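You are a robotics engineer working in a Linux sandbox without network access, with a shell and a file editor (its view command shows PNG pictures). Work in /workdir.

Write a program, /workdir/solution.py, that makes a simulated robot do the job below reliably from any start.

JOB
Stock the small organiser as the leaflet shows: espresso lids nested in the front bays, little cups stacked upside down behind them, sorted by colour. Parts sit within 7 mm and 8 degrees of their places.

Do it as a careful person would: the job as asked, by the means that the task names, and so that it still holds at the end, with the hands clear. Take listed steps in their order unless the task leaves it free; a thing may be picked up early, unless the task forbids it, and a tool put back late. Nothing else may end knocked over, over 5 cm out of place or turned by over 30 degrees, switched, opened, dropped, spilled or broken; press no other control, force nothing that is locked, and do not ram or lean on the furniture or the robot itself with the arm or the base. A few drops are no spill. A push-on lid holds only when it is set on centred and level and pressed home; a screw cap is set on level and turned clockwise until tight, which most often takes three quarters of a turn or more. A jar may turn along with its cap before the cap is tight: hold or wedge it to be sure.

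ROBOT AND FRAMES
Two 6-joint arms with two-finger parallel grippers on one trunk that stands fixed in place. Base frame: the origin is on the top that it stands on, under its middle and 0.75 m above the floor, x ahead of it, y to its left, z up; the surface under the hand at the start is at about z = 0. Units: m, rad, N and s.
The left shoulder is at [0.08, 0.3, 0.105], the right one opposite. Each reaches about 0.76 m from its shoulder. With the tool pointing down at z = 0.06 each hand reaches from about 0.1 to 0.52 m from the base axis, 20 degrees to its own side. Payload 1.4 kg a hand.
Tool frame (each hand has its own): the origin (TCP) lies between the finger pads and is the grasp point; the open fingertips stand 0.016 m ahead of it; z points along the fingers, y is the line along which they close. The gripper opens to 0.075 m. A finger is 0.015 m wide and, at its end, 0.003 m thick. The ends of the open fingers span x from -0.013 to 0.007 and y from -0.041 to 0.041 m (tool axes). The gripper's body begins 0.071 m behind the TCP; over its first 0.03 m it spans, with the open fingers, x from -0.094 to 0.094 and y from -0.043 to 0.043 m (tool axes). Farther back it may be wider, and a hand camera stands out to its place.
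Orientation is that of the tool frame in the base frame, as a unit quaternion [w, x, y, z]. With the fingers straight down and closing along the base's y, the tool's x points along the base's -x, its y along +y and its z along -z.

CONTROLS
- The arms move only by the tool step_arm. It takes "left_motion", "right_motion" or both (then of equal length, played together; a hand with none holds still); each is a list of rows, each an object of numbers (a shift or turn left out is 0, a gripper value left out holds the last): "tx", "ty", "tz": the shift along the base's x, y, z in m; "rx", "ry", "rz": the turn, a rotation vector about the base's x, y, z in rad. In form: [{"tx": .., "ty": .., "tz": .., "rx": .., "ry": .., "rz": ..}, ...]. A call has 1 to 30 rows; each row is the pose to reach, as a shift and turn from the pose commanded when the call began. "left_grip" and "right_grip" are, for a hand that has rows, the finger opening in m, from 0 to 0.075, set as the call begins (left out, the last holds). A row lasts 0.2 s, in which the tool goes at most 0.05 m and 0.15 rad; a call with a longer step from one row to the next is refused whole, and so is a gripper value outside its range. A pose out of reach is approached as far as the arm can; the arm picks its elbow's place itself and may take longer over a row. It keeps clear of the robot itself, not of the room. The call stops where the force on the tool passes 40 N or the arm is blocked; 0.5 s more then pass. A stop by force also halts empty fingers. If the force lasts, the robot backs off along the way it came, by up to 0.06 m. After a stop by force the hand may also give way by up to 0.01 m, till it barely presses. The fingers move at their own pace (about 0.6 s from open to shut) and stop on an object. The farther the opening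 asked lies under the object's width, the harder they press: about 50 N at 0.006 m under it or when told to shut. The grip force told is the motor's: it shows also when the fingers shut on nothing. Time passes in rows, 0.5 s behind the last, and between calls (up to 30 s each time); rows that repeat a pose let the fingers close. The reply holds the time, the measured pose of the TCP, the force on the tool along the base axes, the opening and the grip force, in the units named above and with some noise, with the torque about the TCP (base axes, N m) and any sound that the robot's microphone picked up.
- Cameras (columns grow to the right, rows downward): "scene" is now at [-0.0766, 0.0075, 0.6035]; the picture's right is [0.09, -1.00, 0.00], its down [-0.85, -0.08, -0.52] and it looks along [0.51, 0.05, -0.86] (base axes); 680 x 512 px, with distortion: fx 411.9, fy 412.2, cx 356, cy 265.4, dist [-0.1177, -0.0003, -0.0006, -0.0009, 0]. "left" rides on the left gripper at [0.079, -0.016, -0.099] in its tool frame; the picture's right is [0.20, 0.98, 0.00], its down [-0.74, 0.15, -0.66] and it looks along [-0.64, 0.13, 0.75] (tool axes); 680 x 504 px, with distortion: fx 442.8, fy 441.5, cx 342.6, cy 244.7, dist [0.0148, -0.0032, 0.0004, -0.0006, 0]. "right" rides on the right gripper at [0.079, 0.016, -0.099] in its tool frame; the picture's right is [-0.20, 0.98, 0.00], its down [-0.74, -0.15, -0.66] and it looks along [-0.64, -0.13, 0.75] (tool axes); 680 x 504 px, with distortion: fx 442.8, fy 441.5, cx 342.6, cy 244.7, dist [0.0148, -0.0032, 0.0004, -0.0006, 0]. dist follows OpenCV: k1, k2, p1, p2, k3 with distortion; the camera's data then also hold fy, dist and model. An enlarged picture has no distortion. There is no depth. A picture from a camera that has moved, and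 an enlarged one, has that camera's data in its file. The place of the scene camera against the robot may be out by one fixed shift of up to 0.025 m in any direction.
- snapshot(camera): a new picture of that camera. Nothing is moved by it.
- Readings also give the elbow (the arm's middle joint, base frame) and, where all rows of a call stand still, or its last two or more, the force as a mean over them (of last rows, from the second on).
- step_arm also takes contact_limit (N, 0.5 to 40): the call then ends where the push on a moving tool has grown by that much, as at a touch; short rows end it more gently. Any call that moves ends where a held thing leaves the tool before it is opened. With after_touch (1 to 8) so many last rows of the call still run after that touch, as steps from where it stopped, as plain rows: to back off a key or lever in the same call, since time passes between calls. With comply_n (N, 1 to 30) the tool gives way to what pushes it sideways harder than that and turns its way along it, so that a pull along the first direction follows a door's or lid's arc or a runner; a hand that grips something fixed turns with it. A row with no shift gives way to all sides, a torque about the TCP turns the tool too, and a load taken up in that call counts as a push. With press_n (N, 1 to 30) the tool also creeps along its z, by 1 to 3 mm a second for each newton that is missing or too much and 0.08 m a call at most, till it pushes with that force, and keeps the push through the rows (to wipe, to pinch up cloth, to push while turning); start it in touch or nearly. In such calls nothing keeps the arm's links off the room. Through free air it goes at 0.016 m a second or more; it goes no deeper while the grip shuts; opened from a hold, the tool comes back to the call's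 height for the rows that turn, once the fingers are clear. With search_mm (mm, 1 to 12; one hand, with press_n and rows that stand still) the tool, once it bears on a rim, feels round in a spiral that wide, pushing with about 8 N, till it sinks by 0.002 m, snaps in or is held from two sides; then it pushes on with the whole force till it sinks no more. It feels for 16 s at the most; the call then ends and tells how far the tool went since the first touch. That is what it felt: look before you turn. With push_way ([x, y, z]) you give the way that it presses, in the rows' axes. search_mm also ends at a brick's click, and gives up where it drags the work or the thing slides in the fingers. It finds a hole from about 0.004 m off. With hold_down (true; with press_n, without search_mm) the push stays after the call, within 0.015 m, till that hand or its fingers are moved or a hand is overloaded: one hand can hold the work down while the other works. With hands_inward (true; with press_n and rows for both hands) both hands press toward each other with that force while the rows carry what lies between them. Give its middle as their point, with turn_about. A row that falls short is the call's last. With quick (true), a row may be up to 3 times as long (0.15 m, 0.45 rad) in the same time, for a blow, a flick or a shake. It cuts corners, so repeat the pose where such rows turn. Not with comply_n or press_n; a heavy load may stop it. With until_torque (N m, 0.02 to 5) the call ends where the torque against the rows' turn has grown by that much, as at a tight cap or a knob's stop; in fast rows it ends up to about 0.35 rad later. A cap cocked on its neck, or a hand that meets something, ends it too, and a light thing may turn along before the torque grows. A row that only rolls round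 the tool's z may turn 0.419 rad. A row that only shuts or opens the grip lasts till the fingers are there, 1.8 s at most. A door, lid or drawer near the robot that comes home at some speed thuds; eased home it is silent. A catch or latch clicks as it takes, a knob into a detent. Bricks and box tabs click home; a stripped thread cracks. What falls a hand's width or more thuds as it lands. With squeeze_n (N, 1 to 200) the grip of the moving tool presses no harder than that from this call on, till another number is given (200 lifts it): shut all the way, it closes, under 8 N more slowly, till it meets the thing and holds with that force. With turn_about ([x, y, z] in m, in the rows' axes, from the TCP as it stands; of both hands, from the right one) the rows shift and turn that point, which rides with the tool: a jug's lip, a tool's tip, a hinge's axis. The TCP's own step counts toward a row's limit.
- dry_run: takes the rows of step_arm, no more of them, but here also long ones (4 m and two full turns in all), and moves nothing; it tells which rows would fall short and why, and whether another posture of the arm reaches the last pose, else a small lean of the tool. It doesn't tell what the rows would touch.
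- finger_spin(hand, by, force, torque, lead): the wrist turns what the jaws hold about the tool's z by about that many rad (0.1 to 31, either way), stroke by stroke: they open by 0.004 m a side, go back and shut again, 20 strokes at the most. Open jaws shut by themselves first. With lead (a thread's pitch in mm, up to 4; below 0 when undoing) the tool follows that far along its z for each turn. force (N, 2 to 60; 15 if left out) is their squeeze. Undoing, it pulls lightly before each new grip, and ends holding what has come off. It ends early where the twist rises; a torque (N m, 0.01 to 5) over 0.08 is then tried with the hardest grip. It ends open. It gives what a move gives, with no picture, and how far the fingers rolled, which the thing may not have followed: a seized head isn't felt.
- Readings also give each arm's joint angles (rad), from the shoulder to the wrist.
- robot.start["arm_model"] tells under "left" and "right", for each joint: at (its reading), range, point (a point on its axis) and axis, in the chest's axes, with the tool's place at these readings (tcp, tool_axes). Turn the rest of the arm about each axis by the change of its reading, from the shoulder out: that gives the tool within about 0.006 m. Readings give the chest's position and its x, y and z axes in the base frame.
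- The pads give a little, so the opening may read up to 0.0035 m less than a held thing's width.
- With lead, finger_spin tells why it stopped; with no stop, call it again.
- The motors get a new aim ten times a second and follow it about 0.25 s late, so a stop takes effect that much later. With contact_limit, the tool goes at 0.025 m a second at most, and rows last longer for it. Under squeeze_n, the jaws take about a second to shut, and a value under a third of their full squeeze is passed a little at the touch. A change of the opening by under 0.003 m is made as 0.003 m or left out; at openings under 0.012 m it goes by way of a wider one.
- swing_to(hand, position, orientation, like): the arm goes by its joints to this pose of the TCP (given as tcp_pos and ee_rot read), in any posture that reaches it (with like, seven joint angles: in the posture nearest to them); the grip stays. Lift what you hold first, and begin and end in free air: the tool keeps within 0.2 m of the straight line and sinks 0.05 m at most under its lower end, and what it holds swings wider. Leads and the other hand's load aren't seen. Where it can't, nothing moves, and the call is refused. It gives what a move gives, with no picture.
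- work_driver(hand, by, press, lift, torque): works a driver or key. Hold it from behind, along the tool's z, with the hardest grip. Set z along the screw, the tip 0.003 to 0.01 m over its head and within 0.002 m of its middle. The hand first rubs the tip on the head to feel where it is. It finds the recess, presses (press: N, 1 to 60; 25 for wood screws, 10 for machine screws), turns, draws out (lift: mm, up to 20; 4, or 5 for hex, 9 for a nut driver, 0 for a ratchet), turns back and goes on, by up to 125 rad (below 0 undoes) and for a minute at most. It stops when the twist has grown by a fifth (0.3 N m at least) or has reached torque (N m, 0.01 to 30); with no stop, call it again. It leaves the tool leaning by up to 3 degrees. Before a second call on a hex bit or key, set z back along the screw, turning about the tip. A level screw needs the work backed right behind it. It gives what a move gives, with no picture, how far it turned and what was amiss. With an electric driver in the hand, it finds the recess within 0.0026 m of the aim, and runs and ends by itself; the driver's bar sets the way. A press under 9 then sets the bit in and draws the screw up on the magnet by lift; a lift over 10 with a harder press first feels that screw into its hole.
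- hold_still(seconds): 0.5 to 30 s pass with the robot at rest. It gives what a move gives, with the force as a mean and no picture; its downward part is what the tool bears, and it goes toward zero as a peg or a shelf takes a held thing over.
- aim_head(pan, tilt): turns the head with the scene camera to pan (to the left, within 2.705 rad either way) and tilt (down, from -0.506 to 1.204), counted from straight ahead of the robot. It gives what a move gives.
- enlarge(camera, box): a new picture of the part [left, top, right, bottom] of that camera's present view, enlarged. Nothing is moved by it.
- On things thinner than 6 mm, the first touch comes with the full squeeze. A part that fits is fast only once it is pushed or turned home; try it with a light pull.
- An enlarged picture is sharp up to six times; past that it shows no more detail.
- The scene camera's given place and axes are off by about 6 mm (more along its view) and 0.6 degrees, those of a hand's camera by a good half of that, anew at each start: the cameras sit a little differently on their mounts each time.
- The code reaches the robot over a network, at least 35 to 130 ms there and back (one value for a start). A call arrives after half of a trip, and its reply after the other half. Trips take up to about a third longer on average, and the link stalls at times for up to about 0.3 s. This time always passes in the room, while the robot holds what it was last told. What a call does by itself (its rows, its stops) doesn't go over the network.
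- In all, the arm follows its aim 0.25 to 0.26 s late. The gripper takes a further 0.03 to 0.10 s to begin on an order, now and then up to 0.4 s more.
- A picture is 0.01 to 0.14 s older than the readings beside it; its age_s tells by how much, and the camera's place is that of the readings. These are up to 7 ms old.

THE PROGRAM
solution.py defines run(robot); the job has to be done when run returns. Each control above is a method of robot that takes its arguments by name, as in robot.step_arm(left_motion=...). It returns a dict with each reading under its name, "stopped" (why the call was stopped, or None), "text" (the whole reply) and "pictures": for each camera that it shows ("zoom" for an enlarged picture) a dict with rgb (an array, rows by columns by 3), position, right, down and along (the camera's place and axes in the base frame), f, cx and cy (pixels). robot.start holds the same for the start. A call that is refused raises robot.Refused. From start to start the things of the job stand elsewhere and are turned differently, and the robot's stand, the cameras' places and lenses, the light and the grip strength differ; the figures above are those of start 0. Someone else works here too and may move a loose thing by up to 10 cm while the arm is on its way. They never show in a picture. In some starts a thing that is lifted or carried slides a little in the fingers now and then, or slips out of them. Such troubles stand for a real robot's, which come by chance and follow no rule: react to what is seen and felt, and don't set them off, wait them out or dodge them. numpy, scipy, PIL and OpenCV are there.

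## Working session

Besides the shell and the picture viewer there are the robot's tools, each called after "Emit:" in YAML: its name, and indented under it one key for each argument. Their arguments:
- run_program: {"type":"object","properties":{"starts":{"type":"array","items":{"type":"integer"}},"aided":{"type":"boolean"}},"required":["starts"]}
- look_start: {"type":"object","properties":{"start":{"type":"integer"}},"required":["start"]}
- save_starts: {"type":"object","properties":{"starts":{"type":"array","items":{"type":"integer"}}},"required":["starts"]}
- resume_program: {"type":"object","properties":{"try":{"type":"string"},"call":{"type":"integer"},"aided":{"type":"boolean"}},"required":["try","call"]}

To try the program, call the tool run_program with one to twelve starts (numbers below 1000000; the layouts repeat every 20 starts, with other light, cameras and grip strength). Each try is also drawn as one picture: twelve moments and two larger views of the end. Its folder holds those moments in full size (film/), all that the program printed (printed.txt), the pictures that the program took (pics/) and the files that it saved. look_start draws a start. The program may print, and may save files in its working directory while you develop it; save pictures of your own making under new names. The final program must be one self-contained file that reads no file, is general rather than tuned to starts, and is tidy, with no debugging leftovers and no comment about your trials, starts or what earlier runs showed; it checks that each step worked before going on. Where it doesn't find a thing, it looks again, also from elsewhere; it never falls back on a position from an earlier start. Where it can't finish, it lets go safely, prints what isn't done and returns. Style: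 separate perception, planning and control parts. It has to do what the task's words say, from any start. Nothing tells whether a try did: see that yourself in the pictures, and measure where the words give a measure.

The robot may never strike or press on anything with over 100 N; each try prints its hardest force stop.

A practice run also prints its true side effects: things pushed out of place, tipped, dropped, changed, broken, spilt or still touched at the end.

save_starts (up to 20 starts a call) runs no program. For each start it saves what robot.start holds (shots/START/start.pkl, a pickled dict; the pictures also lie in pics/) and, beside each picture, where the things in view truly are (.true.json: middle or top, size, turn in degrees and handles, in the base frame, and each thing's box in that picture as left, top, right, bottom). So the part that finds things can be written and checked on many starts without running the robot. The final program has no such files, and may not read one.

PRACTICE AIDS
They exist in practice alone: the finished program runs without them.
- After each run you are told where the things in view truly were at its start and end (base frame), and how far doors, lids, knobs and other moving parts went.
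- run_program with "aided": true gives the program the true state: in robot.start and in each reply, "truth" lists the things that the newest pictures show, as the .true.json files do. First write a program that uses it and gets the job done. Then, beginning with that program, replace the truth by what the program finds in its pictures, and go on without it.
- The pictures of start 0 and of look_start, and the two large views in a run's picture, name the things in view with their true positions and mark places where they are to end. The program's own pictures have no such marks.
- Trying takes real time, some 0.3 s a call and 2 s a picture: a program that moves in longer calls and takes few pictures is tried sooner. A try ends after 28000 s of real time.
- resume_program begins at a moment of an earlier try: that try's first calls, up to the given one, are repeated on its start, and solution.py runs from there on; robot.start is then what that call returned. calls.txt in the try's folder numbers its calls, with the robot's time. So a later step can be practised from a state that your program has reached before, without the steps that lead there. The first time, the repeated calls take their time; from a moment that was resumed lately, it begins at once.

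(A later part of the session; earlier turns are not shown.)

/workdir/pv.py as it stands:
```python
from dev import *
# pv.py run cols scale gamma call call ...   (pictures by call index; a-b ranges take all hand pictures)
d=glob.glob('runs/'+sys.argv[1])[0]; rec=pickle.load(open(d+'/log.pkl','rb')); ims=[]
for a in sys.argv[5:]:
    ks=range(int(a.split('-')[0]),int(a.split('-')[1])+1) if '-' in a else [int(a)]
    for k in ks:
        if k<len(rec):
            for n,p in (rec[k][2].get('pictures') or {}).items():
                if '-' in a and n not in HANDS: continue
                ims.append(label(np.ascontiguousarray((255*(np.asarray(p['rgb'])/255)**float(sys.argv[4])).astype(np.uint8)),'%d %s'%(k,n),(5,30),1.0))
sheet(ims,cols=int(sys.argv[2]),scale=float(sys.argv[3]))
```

```bash
cd /workdir; sed -n 1,260p runs/019_start61/dev.txt | grep -v ' down\| open \|insp\|STOP.*left the tool' | cut -c1-170
```

```text
0 t0 mount s0.26 v1.00 [-0.9  1.2  1.7 -0.   0.  -0. ]
3 t6 mount s0.42 v1.00 [ 6.8  0.3  6.6 -0.1  0.2  0.1]
3 t6 mount s0.86 v1.00 [ 3.3 -0.8  0.2  0.1  0.1 -0.1]
13 t14 survey org [282.6  24.2] -0.0 loose 11 all True
15 t30 locate s0.63 v0.76 [ -9.2 -18.3  12.4  -2.7  -2.6   1. ] {'again': False}
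17 t34 locate s0.66 v0.87 [ 7.6 11.5 -1.1  0.3 -0.3  0.4] {'again': False}
20 t39 survey org [282.6  24.2] -0.0 loose 11 all True
22 t39 survey org [282.6  24.2] -0.0 loose 11 all True
24 t46 locate s0.74 v0.77 [  8.9 -31.3 -12.   -3.9   3.3  -0.9] {'again': False}
26 t49 locate s0.67 v0.82 [-2.9 -1.5 -5.4 -1.   1.  -0.2] {'again': False}
29 t54 survey org [282.6  24.2] -0.0 loose 11 all True
31 t54 survey org [282.6  24.2] -0.0 loose 11 all True
31 t54 MOVE white cup at (0.398, -0.139) right lean 24 yaw 5 -> 30 BAY cost 0.8
33 t63 locate s0.76 v1.00 [ 1.8  1.1 -2.   0.  -0.9 -0. ] {'again': False}
33 t63 mark mark 0
35 t64 locate s0.81 v0.80 [-0.7  2.1  2.3 -0.   0.   0. ] {'again': True}
35 t64 mark mark 0
40 t70 grip [-1.4 -0.6  3.  -0.2 -0.2 -0. ] gap 48.2/1.3 Fz 0.0
42 t71 held s0.78 v0.78 [ 5.3 -0.3 -0.4 -1.3 -0.8  2.5] gap 48.2/1.8 Fz -1.1 mark 3
44 t75 held s0.80 v0.78 [-3.2 -1.1  0.   0.1  1.  -3.6] gap 48.2/1.0 Fz 0.1 mark -3
44 t75 locate s0.70 v0.32 [ 1.4  0.2  2.7 -0.   0.2 -0.1] {'again': False}
47 t78 held s0.82 v0.78 [ 0.  -0.   0.2 -0.3 -0.4  0.8] gap 48.2/1.3 Fz 1.4 mark 0
47 t78 locate s0.88 v0.18 [-0.6 -0.4  1.8  0.1 -0.  -0.1] {'again': True}
52 t83 turned gap 48.2/1.3 Fz -1.4 mark 0
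59 t93 bay s0.94 v1.00 [-2.7 -3.  -0.3 -0.1  0.3  0. ] mark -1 {'part': 'white cup at (0.321, 0.074)', 'anyhow': False}
59 t93 judge {'dev': np.float64(0.54)}
59 t93 survey org [282.6  24.2] -0.0 loose 10 all True 
      TRUE cup [-2.3 -2.5] z 28 yaw 0 tilt 0
59 t93 MOVE white cup at (0.389, 0.283) left lean -0 yaw -85 -> 50 BAY cost 4.3
62 t102 locate s0.70 v0.48 [ 0.8  8.4 -6.5  0.3  0.5 -0.1] {'again': False}
62 t102 mark mark 33
62 t102 !! Trying again, because the white cup at (0.389, 0.283) is turned otherwise than it seemed.
66 t109 bay s0.94 v1.00 [-0.3 -0.1 -0.1 -0.1  0.3  0. ] mark 0 {'part': 'white cup at (0.319, 0.071)', 'anyhow': False}
66 t109 top {'bay': 'white cups', 'dev': np.float64(0.03)}
66 t109 survey org [282.6  24.2] -0.0 loose 10 all True 
      TRUE cup [-2.3 -2.5] z 28 yaw 0 tilt 0
66 t109 MOVE white cup at (0.389, 0.283) left lean 31 yaw 68 -> -10 BAY cost 5.8
69 t122 locate s0.84 v0.80 [  7.  -15.2  -1.    1.1  -0.5  -0.2] {'again': False}
69 t122 mark mark -33
69 t122 !! Trying again, because the white cup at (0.389, 0.283) is turned otherwise than it seemed.
74 t130 bay s0.94 v1.00 [-0.3 -0.1 -0.1 -0.1  0.4  0. ] mark 0 {'part': 'white cup at (0.319, 0.071)', 'anyhow': False}
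74 t130 top {'bay': 'white cups', 'dev': np.float64(0.02)}
74 t130 survey org [282.6  24.2] -0.0 loose 10 all True 
      TRUE cup [-2.3 -2.5] z 28 yaw 0 tilt 0
74 t130 MOVE white cup at (0.389, 0.283) left lean -0 yaw -85 -> 50 BAY cost 8.2
77 t144 locate s0.72 v0.53 [-2.7  6.8 -0.4  0.6 -0.  -0. ] {'again': False}
77 t144 mark mark 24
77 t144 !! Trying again, because the white cup at (0.389, 0.283) is turned otherwise than it seemed.
81 t151 bay s0.94 v1.00 [-0.3 -0.1 -0.1 -0.1  0.3  0. ] mark 0 {'part': 'white cup at (0.319, 0.071)', 'anyhow': False}
81 t151 top {'bay': 'white cups', 'dev': np.float64(0.03)}
81 t151 survey org [282.6  24.2] -0.0 loose 10 all True 
      TRUE cup [-2.3 -2.5] z 28 yaw 0 tilt 0
81 t151 MOVE white cup at (0.389, 0.283) left lean -0 yaw -56 -> 55 BAY cost 9.1
84 t161 locate s0.67 v0.88 [-3.5  3.1  1.7  0.2  0.3  0. ] {'again': False}
84 t161 mark mark -23
84 t161 !! Trying again, because the white cup at (0.389, 0.283) is turned otherwise than it seemed.
88 t168 bay s0.94 v1.00 [-0.3 -0.1 -0.1 -0.1  0.4  0. ] mark 0 {'part': 'white cup at (0.319, 0.071)', 'anyhow': False}
88 t168 top {'bay': 'white cups', 'dev': np.float64(0.03)}
88 t168 survey org [282.6  24.2] -0.0 loose 10 all True 
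      TRUE cup [-2.3 -2.5] z 28 yaw 0 tilt 0
88 t168 MOVE white cup at (0.389, 0.283) left lean 31 yaw 86 -> -105 [130. -40.] cost 10.0
91 t181 locate s0.85 v0.71 [  5.  -13.9   0.7  -0.3   0.2  -0.2] {'again': False}
91 t181 mark mark 0
95 t184 locate s0.72 v0.75 [ 0.6 -0.6  0.5  0.7  0.  -0. ] {'again': True}
95 t184 mark mark 0
100 t189 grip [ 0.4  0.4 -0.1 -0.2  0.1  0. ] gap 48.1/0.3 Fz -0.1
102 t190 held s0.55 v0.87 [ 5.8  4.   1.1 -1.  -2.1  0.2] gap 48.1/0.7 Fz -1.0 mark 0
105 t199 held s0.56 v0.89 [-0.  -0.1  0.3  0.3  1.6  2.2] gap 48.1/1.0 Fz 0.5 mark 3
115 t212 bay s0.94 v1.00 [-0.3 -0.1 -0.1 -0.1  0.3  0. ] mark 0 {'part': 'white cup at (0.319, 0.071)', 'anyhow': False}
115 t212 top {'bay': 'white cups', 'dev': np.float64(0.03)}
115 t212 survey org [282.6  24.2] -0.0 loose 10 all True 
      TRUE cup [-2.3 -2.5] z 28 yaw 0 tilt 0
115 t212 MOVE white cup at (0.120, -0.046) right lean 24 yaw 95 -> 60 BAY cost 0.8
118 t226 locate s0.65 v1.00 [ 0.4  4.4 -5.9 -0.4  1.2 -0.1] {'again': False}
118 t226 mark mark -1
120 t228 locate s0.75 v0.83 [-1.  -0.1  4.2  0.8 -0.5 -0. ] {'again': True}
120 t228 mark mark 0
125 t233 grip [ 0.1  0.2 -0.9  0.2  0.1  0.2] gap 48.2/1.4 Fz -0.5
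127 t234 held s0.76 v0.81 [ 0.5  1.4 -0.2  0.6 -0.7  0.4] gap 48.2/1.2 Fz -0.5 mark -2
129 t237 held s0.72 v0.80 [-0.7 -0.5  0.2 -0.   0.5 -0.1] gap 48.2/0.8 Fz -2.4 mark -2
129 t237 locate s0.63 v0.26 [-1.3 -1.8  0.2 -0.6  0.5 -0.1] {'again': False}
133 t242 held s0.66 v0.81 [ 1.9  0.8 -0.9 -0.3 -0.7 -0.7] gap 48.2/1.7 Fz -0.6 mark 0
133 t242 locate s0.73 v0.13 [-1.6  1.5  0.8 -0.2  0.3  0.1] {'again': True}
137 t246 turned gap 48.2/0.9 Fz -0.1 mark 0
144 t256 bay s0.93 v1.00 [-3.2 -1.4 -0.4 -0.1  0.3  0. ] mark -1 {'part': 'white cup at (0.319, 0.071)', 'anyhow': False}
144 t256 judge {'dev': np.float64(0.96)}
144 t256 !! The white cup at (0.316, 0.069) does not sit well.
144 t256 survey org [282.6  24.2] -0.0 loose 10 all True 
      TRUE cup [-5.3 -4.5] z 28 yaw 0 tilt 0 
      TRUE cup [-5.3 -4.5] z 40 yaw 180 tilt 0
144 t256 MOVE white cup at (0.316, 0.069) left lean 17 yaw -36 -> -35 BAY cost 0.0
146 t264 locate s0.86 v1.00 [-0.5  2.7  3.3 -0.1 -0.2 -0. ] {'again': False}
146 t264 mark mark 2
148 t266 locate s0.77 v1.00 [-2.5  1.1 -0.   0.1  0.7  0. ] {'again': True}
148 t266 mark mark 16
148 t266 !! Trying again, because the white cup at (0.316, 0.069) is turned otherwise than it seemed.
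152 t272 bay s0.94 v1.00 [-0.2 -0.1 -0.2 -0.1  0.4  0. ] mark -18 {'part': 'white cup at (0.316, 0.069)', 'anyhow': False}
152 t272 judge {'dev': np.float64(0.94)}
152 t272 !! The white cup at (0.316, 0.069) does not sit well.
152 t272 survey org [282.6  24.2] -0.0 loose 10 all True 
      TRUE cup [-5.3 -4.5] z 28 yaw 0 tilt 0 
      TRUE cup [-5.3 -4.5] z 40 yaw 180 tilt 0
152 t272 MOVE white cup at (0.316, 0.069) left lean 17 yaw -76 -> -75 BAY cost 0.8
154 t279 locate s0.94 v1.00 [ 4.7  7.4  2.9 -0.3 -0.4 -0. ] {'again': False}
154 t279 mark mark 1
157 t282 locate s0.94 v1.00 [-0.7 -0.7 -0.1 -0.1 -0.3 -0. ] {'again': True}
157 t282 mark mark 0
163 t288 grip [ 0.  -0.3 -1.   0.3  0.2  0.1] gap 48.6/3.6 Fz 0.2
166 t290 held s0.61 v0.80 [-2.  -2.  -0.3 -0.2 -0.4 -4.3] gap 48.1/0.5 Fz -1.0 mark -4
167 t290 held s0.56 v0.82 [-0.1  0.6 -0.   2.   0.5 -0.3] gap 48.1/0.5 Fz -1.0 mark 0
171 t297 bay s0.94 v1.00 [-3.3 -3.9 -0.3  0.   0.2  0. ] mark -4 {'part': 'white cup at (0.319, 0.071)', 'anyhow': False}
171 t297 top {'bay': 'white cups', 'dev': np.float64(0.71)}
171 t297 judge {'dev': np.float64(1.24)}
171 t297 !! The white cup at (0.315, 0.067) does not sit well.
171 t297 survey org [282.6  24.2] -0.0 loose 10 all True 
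      TRUE cup [-6.3 -6.5] z 28 yaw -4 tilt 0 
      TRUE TIPPED {'name': 'little paper cup', 'centre': [0.127, 0.491, 0.129], 'size': [0.062, 0.062, 0.062], 'yaw': -131.0, 'tilt': 8, 'foot_top_z': [0.092, 0.165]}
171 t297 MOVE white cup at (0.316, 0.069) left lean 17 yaw -75 -> -90 [130. -40.] cost 3.1
174 t306 held s0.63 v0.81 [ 0.7 -1.   0.4 -3.6 -2.1  0.1] gap 48.1/0.8 Fz 1.2 mark 2
182 t317 bay s0.94 v1.00 [-0.2  0.  -0.1  0.   0.2  0. ] mark 0 {'part': 'white cup at (0.315, 0.067)', 'anyhow': False}
182 t317 judge {'dev': np.float64(1.24)}
182 t317 !! The white cup at (0.316, 0.067) does not sit well.
182 t317 survey org [282.6  24.2] -0.0 loose 11 all True 
      TRUE cup [-6.3 -6.5] z 28 yaw -4 tilt 0
182 t317 MOVE white cup at (0.316, 0.067) left lean 17 yaw -0 -> 5 BAY cost 1.6
184 t325 locate s0.91 v1.00 [-5.5 -9.2  1.2 -0.   0.3 -0.2] {'again': False}
184 t325 mark mark -1
188 t329 locate s0.90 v1.00 [ 2.1  3.   0.5 -0.3  0.3  0. ] {'again': True}
188 t329 mark mark 0
193 t334 grip [-0.3  0.1  0.2  0.  -0.3  0.2] gap 48.1/0.3 Fz 0.4
195 t336 held s0.75 v0.80 [ 1.4 -3.1  0.1  0.7  0.4  8.6] gap 48.1/0.4 Fz -1.9 mark 10
196 t336 held s0.72 v0.80 [ 0.3  0.   0.2  0.3 -1.6 -2.7] gap 48.1/0.4 Fz -1.9 mark -1
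203 t343 survey org [282.6  24.2] -0.0 loose 10 all True 
      TRUE TIPPED {'name': 'little paper cup', 'centre': [0.127, 0.495, 0.129], 'size': [0.062, 0.062, 0.062], 'yaw': -24.0, 'tilt': 8, 'foot_top_z': [0.093, 0.164]}
203 t343 MOVE white cup at (0.316, 0.067) left lean 17 yaw -1 -> 5 BAY cost 0.3
205 t356 held s0.67 v0.83 [ 0.5  0.2 -2.   0.5  1.4  0.2] gap 48.1/0.2 Fz -1.4 mark 1
205 t356 locate s0.68 v0.35 [-3.  -6.6 -0.4  0.   0.2  0.5] {'again': False}
208 t359 held s0.73 v0.78 [-0.   0.1  1.2 -0.6 -1.3  4.3] gap 48.1/0.6 Fz 0.4 mark 3
208 t359 locate s0.83 v0.28 [ 1.6  1.5  1.4 -0.4 -0.  -0.1] {'again': True}
212 t363 turned gap 48.1/1.2 Fz 0.8 mark -1
218 t372 bay s0.94 v1.00 [-0.4 -3.9 -0.3 -0.   0.4  0. ] mark -10 {'part': 'white cup at (0.321, 0.074)', 'anyhow': False}
218 t372 judge {'dev': np.float64(1.25)}
218 t372 !! The white cup at (0.321, 0.070) does not sit well.
218 t372 survey org [282.6  24.2] -0.0 loose 11 all True 
      TRUE cup [-0.3 -3.5] z 28 yaw -9 tilt 0
218 t372 MOVE white cup at (0.321, 0.070) left lean 17 yaw -5 -> 5 BAY cost 1.2
220 t380 locate s0.91 v1.00 [-3.5 -5.5  0.6 -0.   0.1 -0.1] {'again': False}
220 t380 mark mark 0
224 t384 locate s0.90 v1.00 [ 1.9  2.5  0.9 -0.2  0.1  0. ] {'again': True}
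224 t384 mark mark 0
230 t391 grip [-0.   0.1  2.3 -0.2 -0.   0.2] gap 48.2/0.6 Fz 0.3
232 t392 held s0.79 v0.76 [-1.  -3.1  0.5  0.8  0.2  2. ] gap 48.2/0.8 Fz -0.5 mark 3
233 t392 held s0.79 v0.76 [-0.  -0.1 -0.  -0.1  0.1 -0.6] gap 48.2/0.8 Fz -0.5 mark 1
237 t400 survey org [282.6  24.2] -0.0 loose 10 all True 
      TRUE TIPPED {'name': 'little paper cup', 'centre': [0.125, 0.495, 0.131], 'size': [0.062, 0.062, 0.062], 'yaw': -24.0, 'tilt': 7, 'foot_top_z': [0.096, 0.166]}
237 t400 MOVE white cup at (0.321, 0.070) left lean 17 yaw -5 -> 5 BAY cost 0.3
240 t408 held s0.77 v0.76 [ 0.3  0.2  0.1  0.7 -1.6 -1.5] gap 48.2/0.8 Fz 0.6 mark -1
240 t408 locate s0.74 v0.32 [-2.  -6.1 -1.2 -0.1  0.5  0.2] {'again': False}
244 t412 held s0.78 v0.75 [ 0.5  0.4 -0.2  0.3 -0.2  1.9] gap 48.2/1.2 Fz -1.3 mark 4
244 t412 locate s0.81 v0.27 [ 0.8  1.6  2.7 -0.3 -0.  -0. ] {'again': True}
248 t416 turned gap 48.2/0.6 Fz 0.9 mark 0
255 t426 bay s0.94 v1.00 [ 0.1 -3.  -0.2 -0.1  0.4  0. ] mark -2 {'part': 'white cup at (0.321, 0.074)', 'anyhow': False}
255 t426 judge {'dev': np.float64(0.42)}
255 t426 survey org [282.6  24.2] -0.0 loose 10 all True 
      TRUE cup [ 0.7 -2.5] z 28 yaw -1 tilt 0
255 t426 MOVE white cup at (0.125, -0.045) left lean 17 yaw -117 -> -100 BAY cost 1.1
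258 t436 locate s0.69 v1.00 [12.7  5.2 -6.1  0.  -0.4  0.1] {'again': False}
258 t436 mark mark 2
261 t438 locate s0.71 v0.89 [ 1.9  5.   3.4 -0.1 -0.1 -0. ] {'again': True}
261 t438 mark mark -1
267 t444 grip [-0.1  0.   1.7 -0.1 -0.1  0.1] gap 48.2/1.7 Fz 0.5
269 t445 held s0.74 v0.76 [-3.5  2.2  1.1 -0.4  1.7  1.1] gap 48.2/0.9 Fz -1.0 mark 1
271 t449 held s0.72 v0.74 [-0.4  0.5  0.6 -0.1  0.8  0.1] gap 48.2/0.8 Fz -1.8 mark 1
271 t449 locate s0.60 v0.22 [ 9.4  8.9  0.6 -0.   0.   0. ] {'again': False}
273 t452 held s0.70 v0.75 [ 0.  -0.3 -0.1 -0.   0.1  0.6] gap 48.2/1.2 Fz 0.0 mark 2
273 t452 locate s0.59 v0.23 [-0.8 -0.   0.2 -0.2  0.  -0.2] {'again': True}
277 t455 turned gap 48.2/1.1 Fz 1.2 mark 0
284 t465 bay s0.92 v1.00 [ 0.7 -0.8 -0.2 -0.1  0.4  0. ] mark -1 {'part': 'white cup at (0.321, 0.071)', 'anyhow': False}
284 t465 judge {'dev': np.float64(0.56)}
284 t465 survey org [282.6  24.2] -0.0 loose 9 all True 
      TRUE cup [ 1.7 -3.5] z 28 yaw 0 tilt 0 
      TRUE cup [ 1.7 -3.5] z 40 yaw 180 tilt 0
284 t465 MOVE brown cup at (0.393, 0.186) left lean 17 yaw -1 -> -25 BAY cost 0.1
286 t474 locate s0.72 v1.00 [-2.6 -2.2 -1.1 -0.1  0.6 -0. ] {'again': False}
286 t474 mark mark 1
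288 t476 locate s0.74 v0.90 [-1.4  0.5  1.8 -0.5 -0.6  0. ] {'again': True}
288 t476 mark mark 0
```

```bash
cd /workdir; export OMP_NUM_THREADS=1; grep -h mount runs/017_*/dev.txt runs/018_*/dev.txt runs/019_*/dev.txt | cut -c1-80; python pv.py '019_start61' 3 0.9 0.6 0 3 15 17 24
```

```text
0 t0 mount s0.82 v1.00 [-6.7  3.8  0.8  0.  -0.   0. ]
2 t6 mount s0.79 v1.00 [ 2.2 -3.2 -0.3  0.5  0.  -0.3]
0 t0 mount s0.84 v1.00 [ 2.9 -1.5  0.3 -0.2 -0.   0.2]
2 t6 mount s0.82 v1.00 [-0.   1.6 -0.4  0.  -0.  -0.1]
0 t0 mount s0.84 v1.00 [ 4.4  1.9 -2.2 -0.1  0.1  0.1]
2 t6 mount s0.77 v1.00 [-0.2 -0.  -0.3  0.5 -0.  -0.4]
0 t0 mount s0.83 v1.00 [ 0.7 -1.8 -1.1 -0.1  0.   0.1]
2 t6 mount s0.83 v1.00 [-1.8  1.6  0.4 -0.1 -0.1 -0. ]
0 t0 mount s0.79 v1.00 [ 3.2  2.5  3.1 -0.4  0.2  0.2]
2 t6 mount s0.76 v1.00 [ 0.2  3.7 -5.9  0.3 -0.1 -0.1]
0 t0 mount s0.77 v1.00 [ 5.7 -5.6 -1.  -0.   0.1  0.2]
2 t6 mount s0.79 v1.00 [-1.  -0.6  5.7  0.2  0.  -0.1]
0 t0 mount s0.74 v1.00 [ 4.5 -0.1 -0.5 -0.3  0.1  0.2]
2 t6 mount s0.88 v1.00 [-1.2 -0.4  1.4  0.  -0.1 -0. ]
0 t0 mount s0.73 v1.00 [-1.1  2.2  2.9 -0.3  0.   0.2]
2 t6 mount s0.88 v1.00 [-0.6 -1.4 -0.8  0.   0.   0. ]
0 t0 mount s0.83 v1.00 [-1.2 -1.7  0.9  0.4  0.1 -0. ]
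2 t6 mount s0.78 v1.00 [ 1.  -2.5  1.9 -0.   0.1  0.1]
0 t0 mount s0.81 v1.00 [-1.8  2.4  3.1 -0.1  0.1  0.1]
2 t6 mount s0.81 v1.00 [ 3.3 -0.8 -6.1  0.1 -0.1 -0.1]
0 t0 mount s0.83 v1.00 [-2.4  0.4 -4.9 -0.1 -0.   0.2]
2 t6 mount s0.83 v1.00 [-3.3 -0.5  0.1  0.1 -0.  -0.1]
0 t0 mount s0.81 v1.00 [-5.6  1.4  5.8  0.2  0.   0. ]
2 t6 mount s0.82 v1.00 [ 1.7  4.1  0.6  0.1  0.  -0.1]
0 t0 mount s0.72 v1.00 [-0.4 -4.   3.   0.4  0.2 -0.1]
2 t6 mount s0.78 v1.00 [-0.9  0.8  2.2  0.2 -0.  -0.2]
0 t0 mount s0.71 v1.00 [-4.1  5.  -3.4 -0.2 -0.1  0.1]
2 t6 mount s0.87 v1.00 [-1.5 -3.1 -2.4 -0.  -0.1  0. ]
0 t0 mount s0.81 v1.00 [ 4.3 -1.4 -5.6 -0.2  0.1  0.2]
2 t6 mount s0.83 v1.00 [ 2.8  2.8 -7.5  0.2  0.  -0.1]
0 t0 mount s0.84 v1.00 [ 1.3  1.   4.2 -0.1  0.   0.1]
2 t6 mount s0.80 v1.00 [ 3.7 -1.9 -7.6  0.3 -0.  -0.2]
0 t0 mount s0.81 v1.00 [ 0.4  5.6 -1.7 -0.2 -0.   0.1]
2 t6 mount s0.82 v1.00 [ 7.8  3.1 -5.3  0.2 -0.1 -0.2]
0 t0 mount s0.77 v1.00 [-3.3 -0.  -0.6 -0.   0.   0.1]
2 t6 mount s0.80 v1.00 [-2.6 -0.8  5.2  0.3  0.1 -0.2]
0 t0 mount s0.84 v1.00 [6.2 1.7 1.  0.  0.1 0.1]
2 t6 mount s0.83 v1.00 [-1.2 -0.6  2.5  0.   0.  -0. ]
0 t0 mount s0.80 v1.00 [-2.8 -0.2 -0.7  0.2 -0.   0. ]
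2 t6 mount s0.83 v1.00 [-2.9 -0.1 -2.3  0.2  0.  -0.1]
0 t0 mount s0.82 v1.00 [ 3.   5.4  0.5 -0.2  0.   0.2]
2 t6 mount s0.82 v1.00 [-3.2 -1.   1.4  0.1  0.  -0. ]
0 t0 mount s0.80 v1.00 [ 2.2  0.7  0.8 -0.   0.1  0.1]
2 t6 mount s0.81 v1.00 [-3.6  0.4  0.6  0.1  0.  -0. ]
0 t0 mount s0.81 v1.00 [ 4.7 -1.4 -5.3 -0.   0.   0. ]
2 t6 mount s0.82 v1.00 [ 4.1  2.1 -5.2  0.1  0.1 -0.1]
0 t0 mount s0.26 v1.00 [-0.9  1.2  1.7 -0.   0.  -0. ]
3 t6 mount s0.42 v1.00 [ 6.8  0.3  6.6 -0.1  0.2  0.1]
3 t6 mount s0.86 v1.00 [ 3.3 -0.8  0.2  0.1  0.1 -0.1]
```

View /workdir/v/a.png

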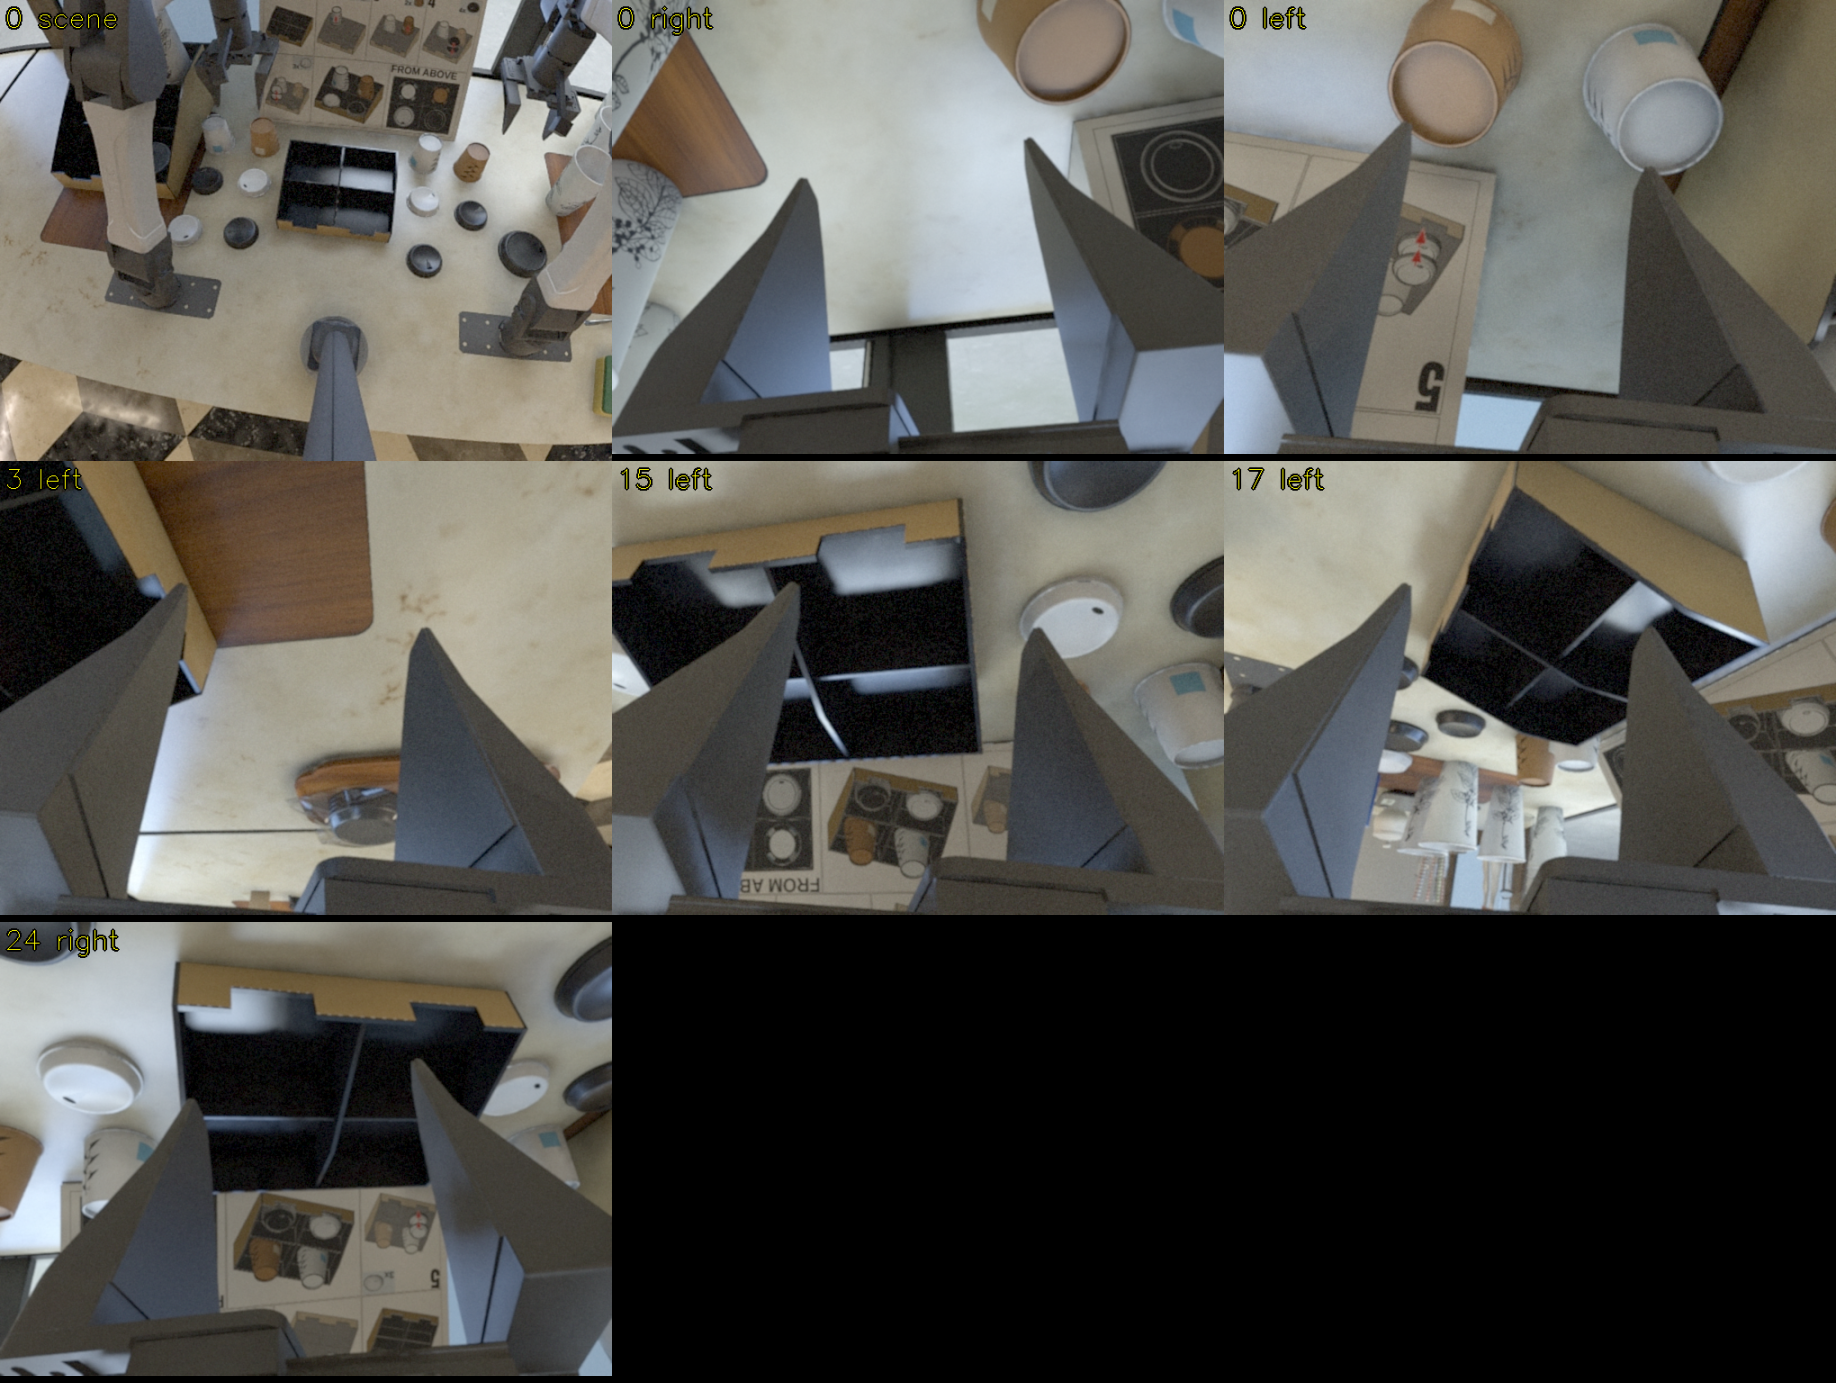

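```bash
cd /workdir; L=$(grep -n 'black lid is not in the hand' runs/019_start61/dev.txt | head -1 | cut -d: -f1); sed -n "$((L-12)),$((L+12))p" runs/019_start61/dev.txt | grep -v 'TRUE cup\| top \|insp'| cut -c1-170; echo ....; L=$(grep -n 'does not get to where' runs/019_start61/dev.txt | head -1 | cut -d: -f1); sed -n "$((L-12)),\$p" runs/019_start61/dev.txt | grep -v 'TRUE\| top \|insp\| bay '| cut -c1-170; grep -n 'reach\|short' runs/019_start61/calls.txt | tail -5 | cut -c1-400
```

```text
340 t546 MOVE black lid at (0.187, 0.188) left lean 17 yaw -94 -> -120 [130. -40.] cost 10.2
343 t563 locate s0.83 v1.00 [ 3.2  5.2 -1.  -0.  -0.7 -0. ] {'again': False}
343 t563 mark mark 0
346 t565 locate s0.78 v1.00 [-0.3  2.3 -0.1 -0.3 -0.3  0. ] {'again': True}
346 t565 mark mark 0
347 t567 down [-0.   0.2 -9.  -0.  -0.1  0. ] gap 75.0/0.1 Fz 2.1
348 t568 down [-0.3  0.2 -2.7  0.1  0.2  0.1] gap 74.8/0.0 Fz 5.8
349 t569 down+ [-0.3  0.2 -2.5  0.1  0.2  0.1] gap 74.8/0.1 Fz 9.4
351 t570 grip [-0.7  0.4 -2.4  0.1  0.3 -0. ] gap 62.3/3.5 Fz 11.2
353 t572 held? s0.35 v0.88 [ 1.4 -6.8  2.3  4.1 -0.2 36.7] gap 61.7/0.1 Fz -0.7 mark 37
353 t572 !! Trying again, because the black lid is not in the hand.
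358 t579 bay s0.93 v1.00 [-0.2 -0.1 -0.2 -0.1  0.4  0. ] mark 0 {'part': 'white cup at (0.323, 0.070)', 'anyhow': False}
358 t579 bay s0.79 v1.00 [-2.   0.1 -0.1  0.1  2.   0. ] mark 0 {'part': 'brown cup at (0.317, -0.028)', 'anyhow': False}
358 t579 survey org [282.6  24.2] -0.0 loose 7 all True 
358 t579 MOVE black lid at (0.283, -0.230) right lean 17 yaw -43 -> 90 [130. -40.] cost 10.7
361 t600 locate s0.85 v1.00 [ 1.8 -3.1 -1.1 -0.4  0.6  0. ] {'again': False}
....
637 t1046 MOVE white lid at (0.177, 0.291) left lean -30 yaw -32 -> 60 [130. 120.] cost 20.7
639 t1059 locate s0.60 v1.00 [-14.7   3.6  13.1   2.2   2.2  -0.2] {'again': False}
639 t1059 mark mark -1
642 t1062 locate s0.61 v1.00 [-0.5 -0.7  1.4  0.6  0.  -0. ] {'again': True}
642 t1062 mark mark 1
643 t1063 STOP gap 75.0/0.1 Fz 0.7 {'stop': None}
644 t1064 STOP gap 75.0/0.1 Fz 0.5 {'stop': None}
645 t1064 STOP gap 75.0/0.0 Fz -0.1 {'stop': None}
646 t1065 STOP gap 75.0/0.1 Fz -0.5 {'stop': None}
646 t1065 !! Trying again, because the left arm does not get to where it should.
651 t1074 survey org [282.6  24.2] -0.0 loose 1 all True 
651 t1074 MOVE white lid at (0.177, 0.291) left lean -30 yaw -32 -> 60 [130. 120.] cost 25.9
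653 t1086 locate s0.62 v1.00 [-4.8 -1.5  5.   1.3  0.4  0. ] {'again': False}
653 t1086 mark mark -1
656 t1088 locate s0.59 v1.00 [-1.1  1.   1.9  0.4  0.1 -0. ] {'again': True}
656 t1088 mark mark 1
657 t1089 down [ -1.5   0.6 -11.9   0.1   0.3   0.7] gap 75.0/0.1 Fz 0.9
658 t1090 STOP gap 75.0/0.0 Fz -0.5 {'stop': None}
659 t1090 STOP gap 75.0/0.1 Fz 0.9 {'stop': None}
660 t1091 STOP gap 75.0/0.0 Fz 0.5 {'stop': None}
661 t1092 STOP gap 75.0/0.0 Fz 1.9 {'stop': None}
661 t1092 !! Trying again, because the left arm does not get to where it should.
666 t1100 survey org [282.6  24.2] -0.0 loose 1 all True 
666 t1100 MOVE white lid at (0.177, 0.291) left lean -30 yaw -22 -> 60 [130. 120.] cost 30.3
669 t1114 locate s0.66 v1.00 [-2.3 -4.1  3.4  1.3  0.6  0.2] {'again': False}
669 t1114 mark mark -1
671 t1115 locate s0.61 v1.00 [-1.6  1.5  1.1  0.6 -0.   0. ] {'again': True}
671 t1115 mark mark 0
672 t1117 down [ 0.6  0.1 -9.7 -0.1 -0.2 -0.1] gap 75.0/0.1 Fz 0.1
673 t1118 STOP gap 75.0/0.1 Fz 0.1 {'stop': None}
674 t1119 STOP gap 75.0/0.0 Fz 0.4 {'stop': None}
675 t1120 STOP gap 75.0/0.1 Fz -0.4 {'stop': None}
676 t1120 STOP gap 75.0/0.1 Fz -0.3 {'stop': None}
676 t1120 !! Trying again, because the left arm does not get to where it should.
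681 t1128 survey org [282.6  24.2] -0.0 loose 1 all True 
681 t1128 MOVE white lid at (0.177, 0.291) left lean -20 yaw -73 -> -90 [130. 120.] cost 30.9
683 t1142 locate s0.66 v1.00 [ 0.1  4.3  3.7  0.2 -1.5  0. ] {'again': False}
683 t1142 mark mark 3
684 t1143 STOP gap 75.0/0.0 Fz 0.8 {'stop': None}
685 t1144 STOP gap 75.0/0.1 Fz 0.0 {'stop': None}
686 t1145 STOP gap 75.0/0.0 Fz 0.7 {'stop': None}
687 t1146 STOP gap 75.0/0.0 Fz 0.1 {'stop': None}
687 t1146 !! Trying again, because the left arm does not get to where it should.
691 t1153 survey org [282.6  24.2] -0.0 loose 1 all True 
691 t1153 MOVE white lid at (0.177, 0.291) left lean -20 yaw -75 -> -165 [250. 200.] cost 30.7
694 t1167 locate s0.70 v1.00 [ 0.1  3.8  3.6  0.2 -1.7  0. ] {'again': False}
694 t1167 mark mark 0
695 t1168 STOP gap 75.0/0.0 Fz -0.3 {'stop': None}
696 t1169 STOP gap 75.0/0.0 Fz 0.9 {'stop': None}
697 t1170 STOP gap 75.0/0.0 Fz 0.3 {'stop': None}
698 t1170 STOP gap 75.0/0.1 Fz 0.1 {'stop': None}
698 t1170 !! Trying again, because the left arm does not get to where it should.
702 t1178 survey org [282.6  24.2] -0.0 loose 1 all True 
702 t1178 MOVE white lid at (0.177, 0.291) left lean -30 yaw -85 -> -165 [270. 220.] cost 31.4
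705 t1193 locate s0.72 v1.00 [ 1.3  1.3  2.9  0.8 -1.8 -0. ] {'again': False}
705 t1193 mark mark -1
706 t1194 STOP gap 75.0/0.1 Fz 0.4 {'stop': None}
707 t1195 STOP gap 75.0/0.2 Fz 0.7 {'stop': None}
708 t1196 STOP gap 75.0/0.0 Fz 1.3 {'stop': None}
709 t1196 STOP gap 75.0/0.1 Fz 0.5 {'stop': None}
709 t1196 !! Trying again, because the left arm does not get to where it should.
713 t1203 survey org [282.6  24.2] -0.0 loose 1 all True 
713 t1203 MOVE white lid at (0.177, 0.291) left lean -30 yaw -31 -> 60 [130. 120.] cost 33.6
715 t1216 locate s0.65 v1.00 [-1.4 -2.5  1.2  0.7  1.1  0. ] {'again': False}
715 t1216 mark mark -2
718 t1218 locate s0.62 v1.00 [-2.2  0.4  1.2  0.5  0.1 -0. ] {'again': True}
718 t1218 mark mark 0
719 t1220 STOP gap 75.0/0.1 Fz 0.1 {'stop': None}
719 t1220 down [ -0.6  -0.7 -11.4  -0.1  -0.    0.2] gap 75.0/0.1 Fz 0.1
720 t1220 STOP gap 75.0/0.1 Fz 0.0 {'stop': None}
721 t1221 STOP gap 75.0/0.1 Fz 0.1 {'stop': None}
722 t1222 STOP gap 75.0/0.0 Fz 0.2 {'stop': None}
723 t1223 STOP gap 75.0/0.1 Fz 0.3 {'stop': None}
723 t1223 !! Trying again, because the left arm does not get to where it should.
726 t1231 !! Not done: 1 of the white lids not in place.
```

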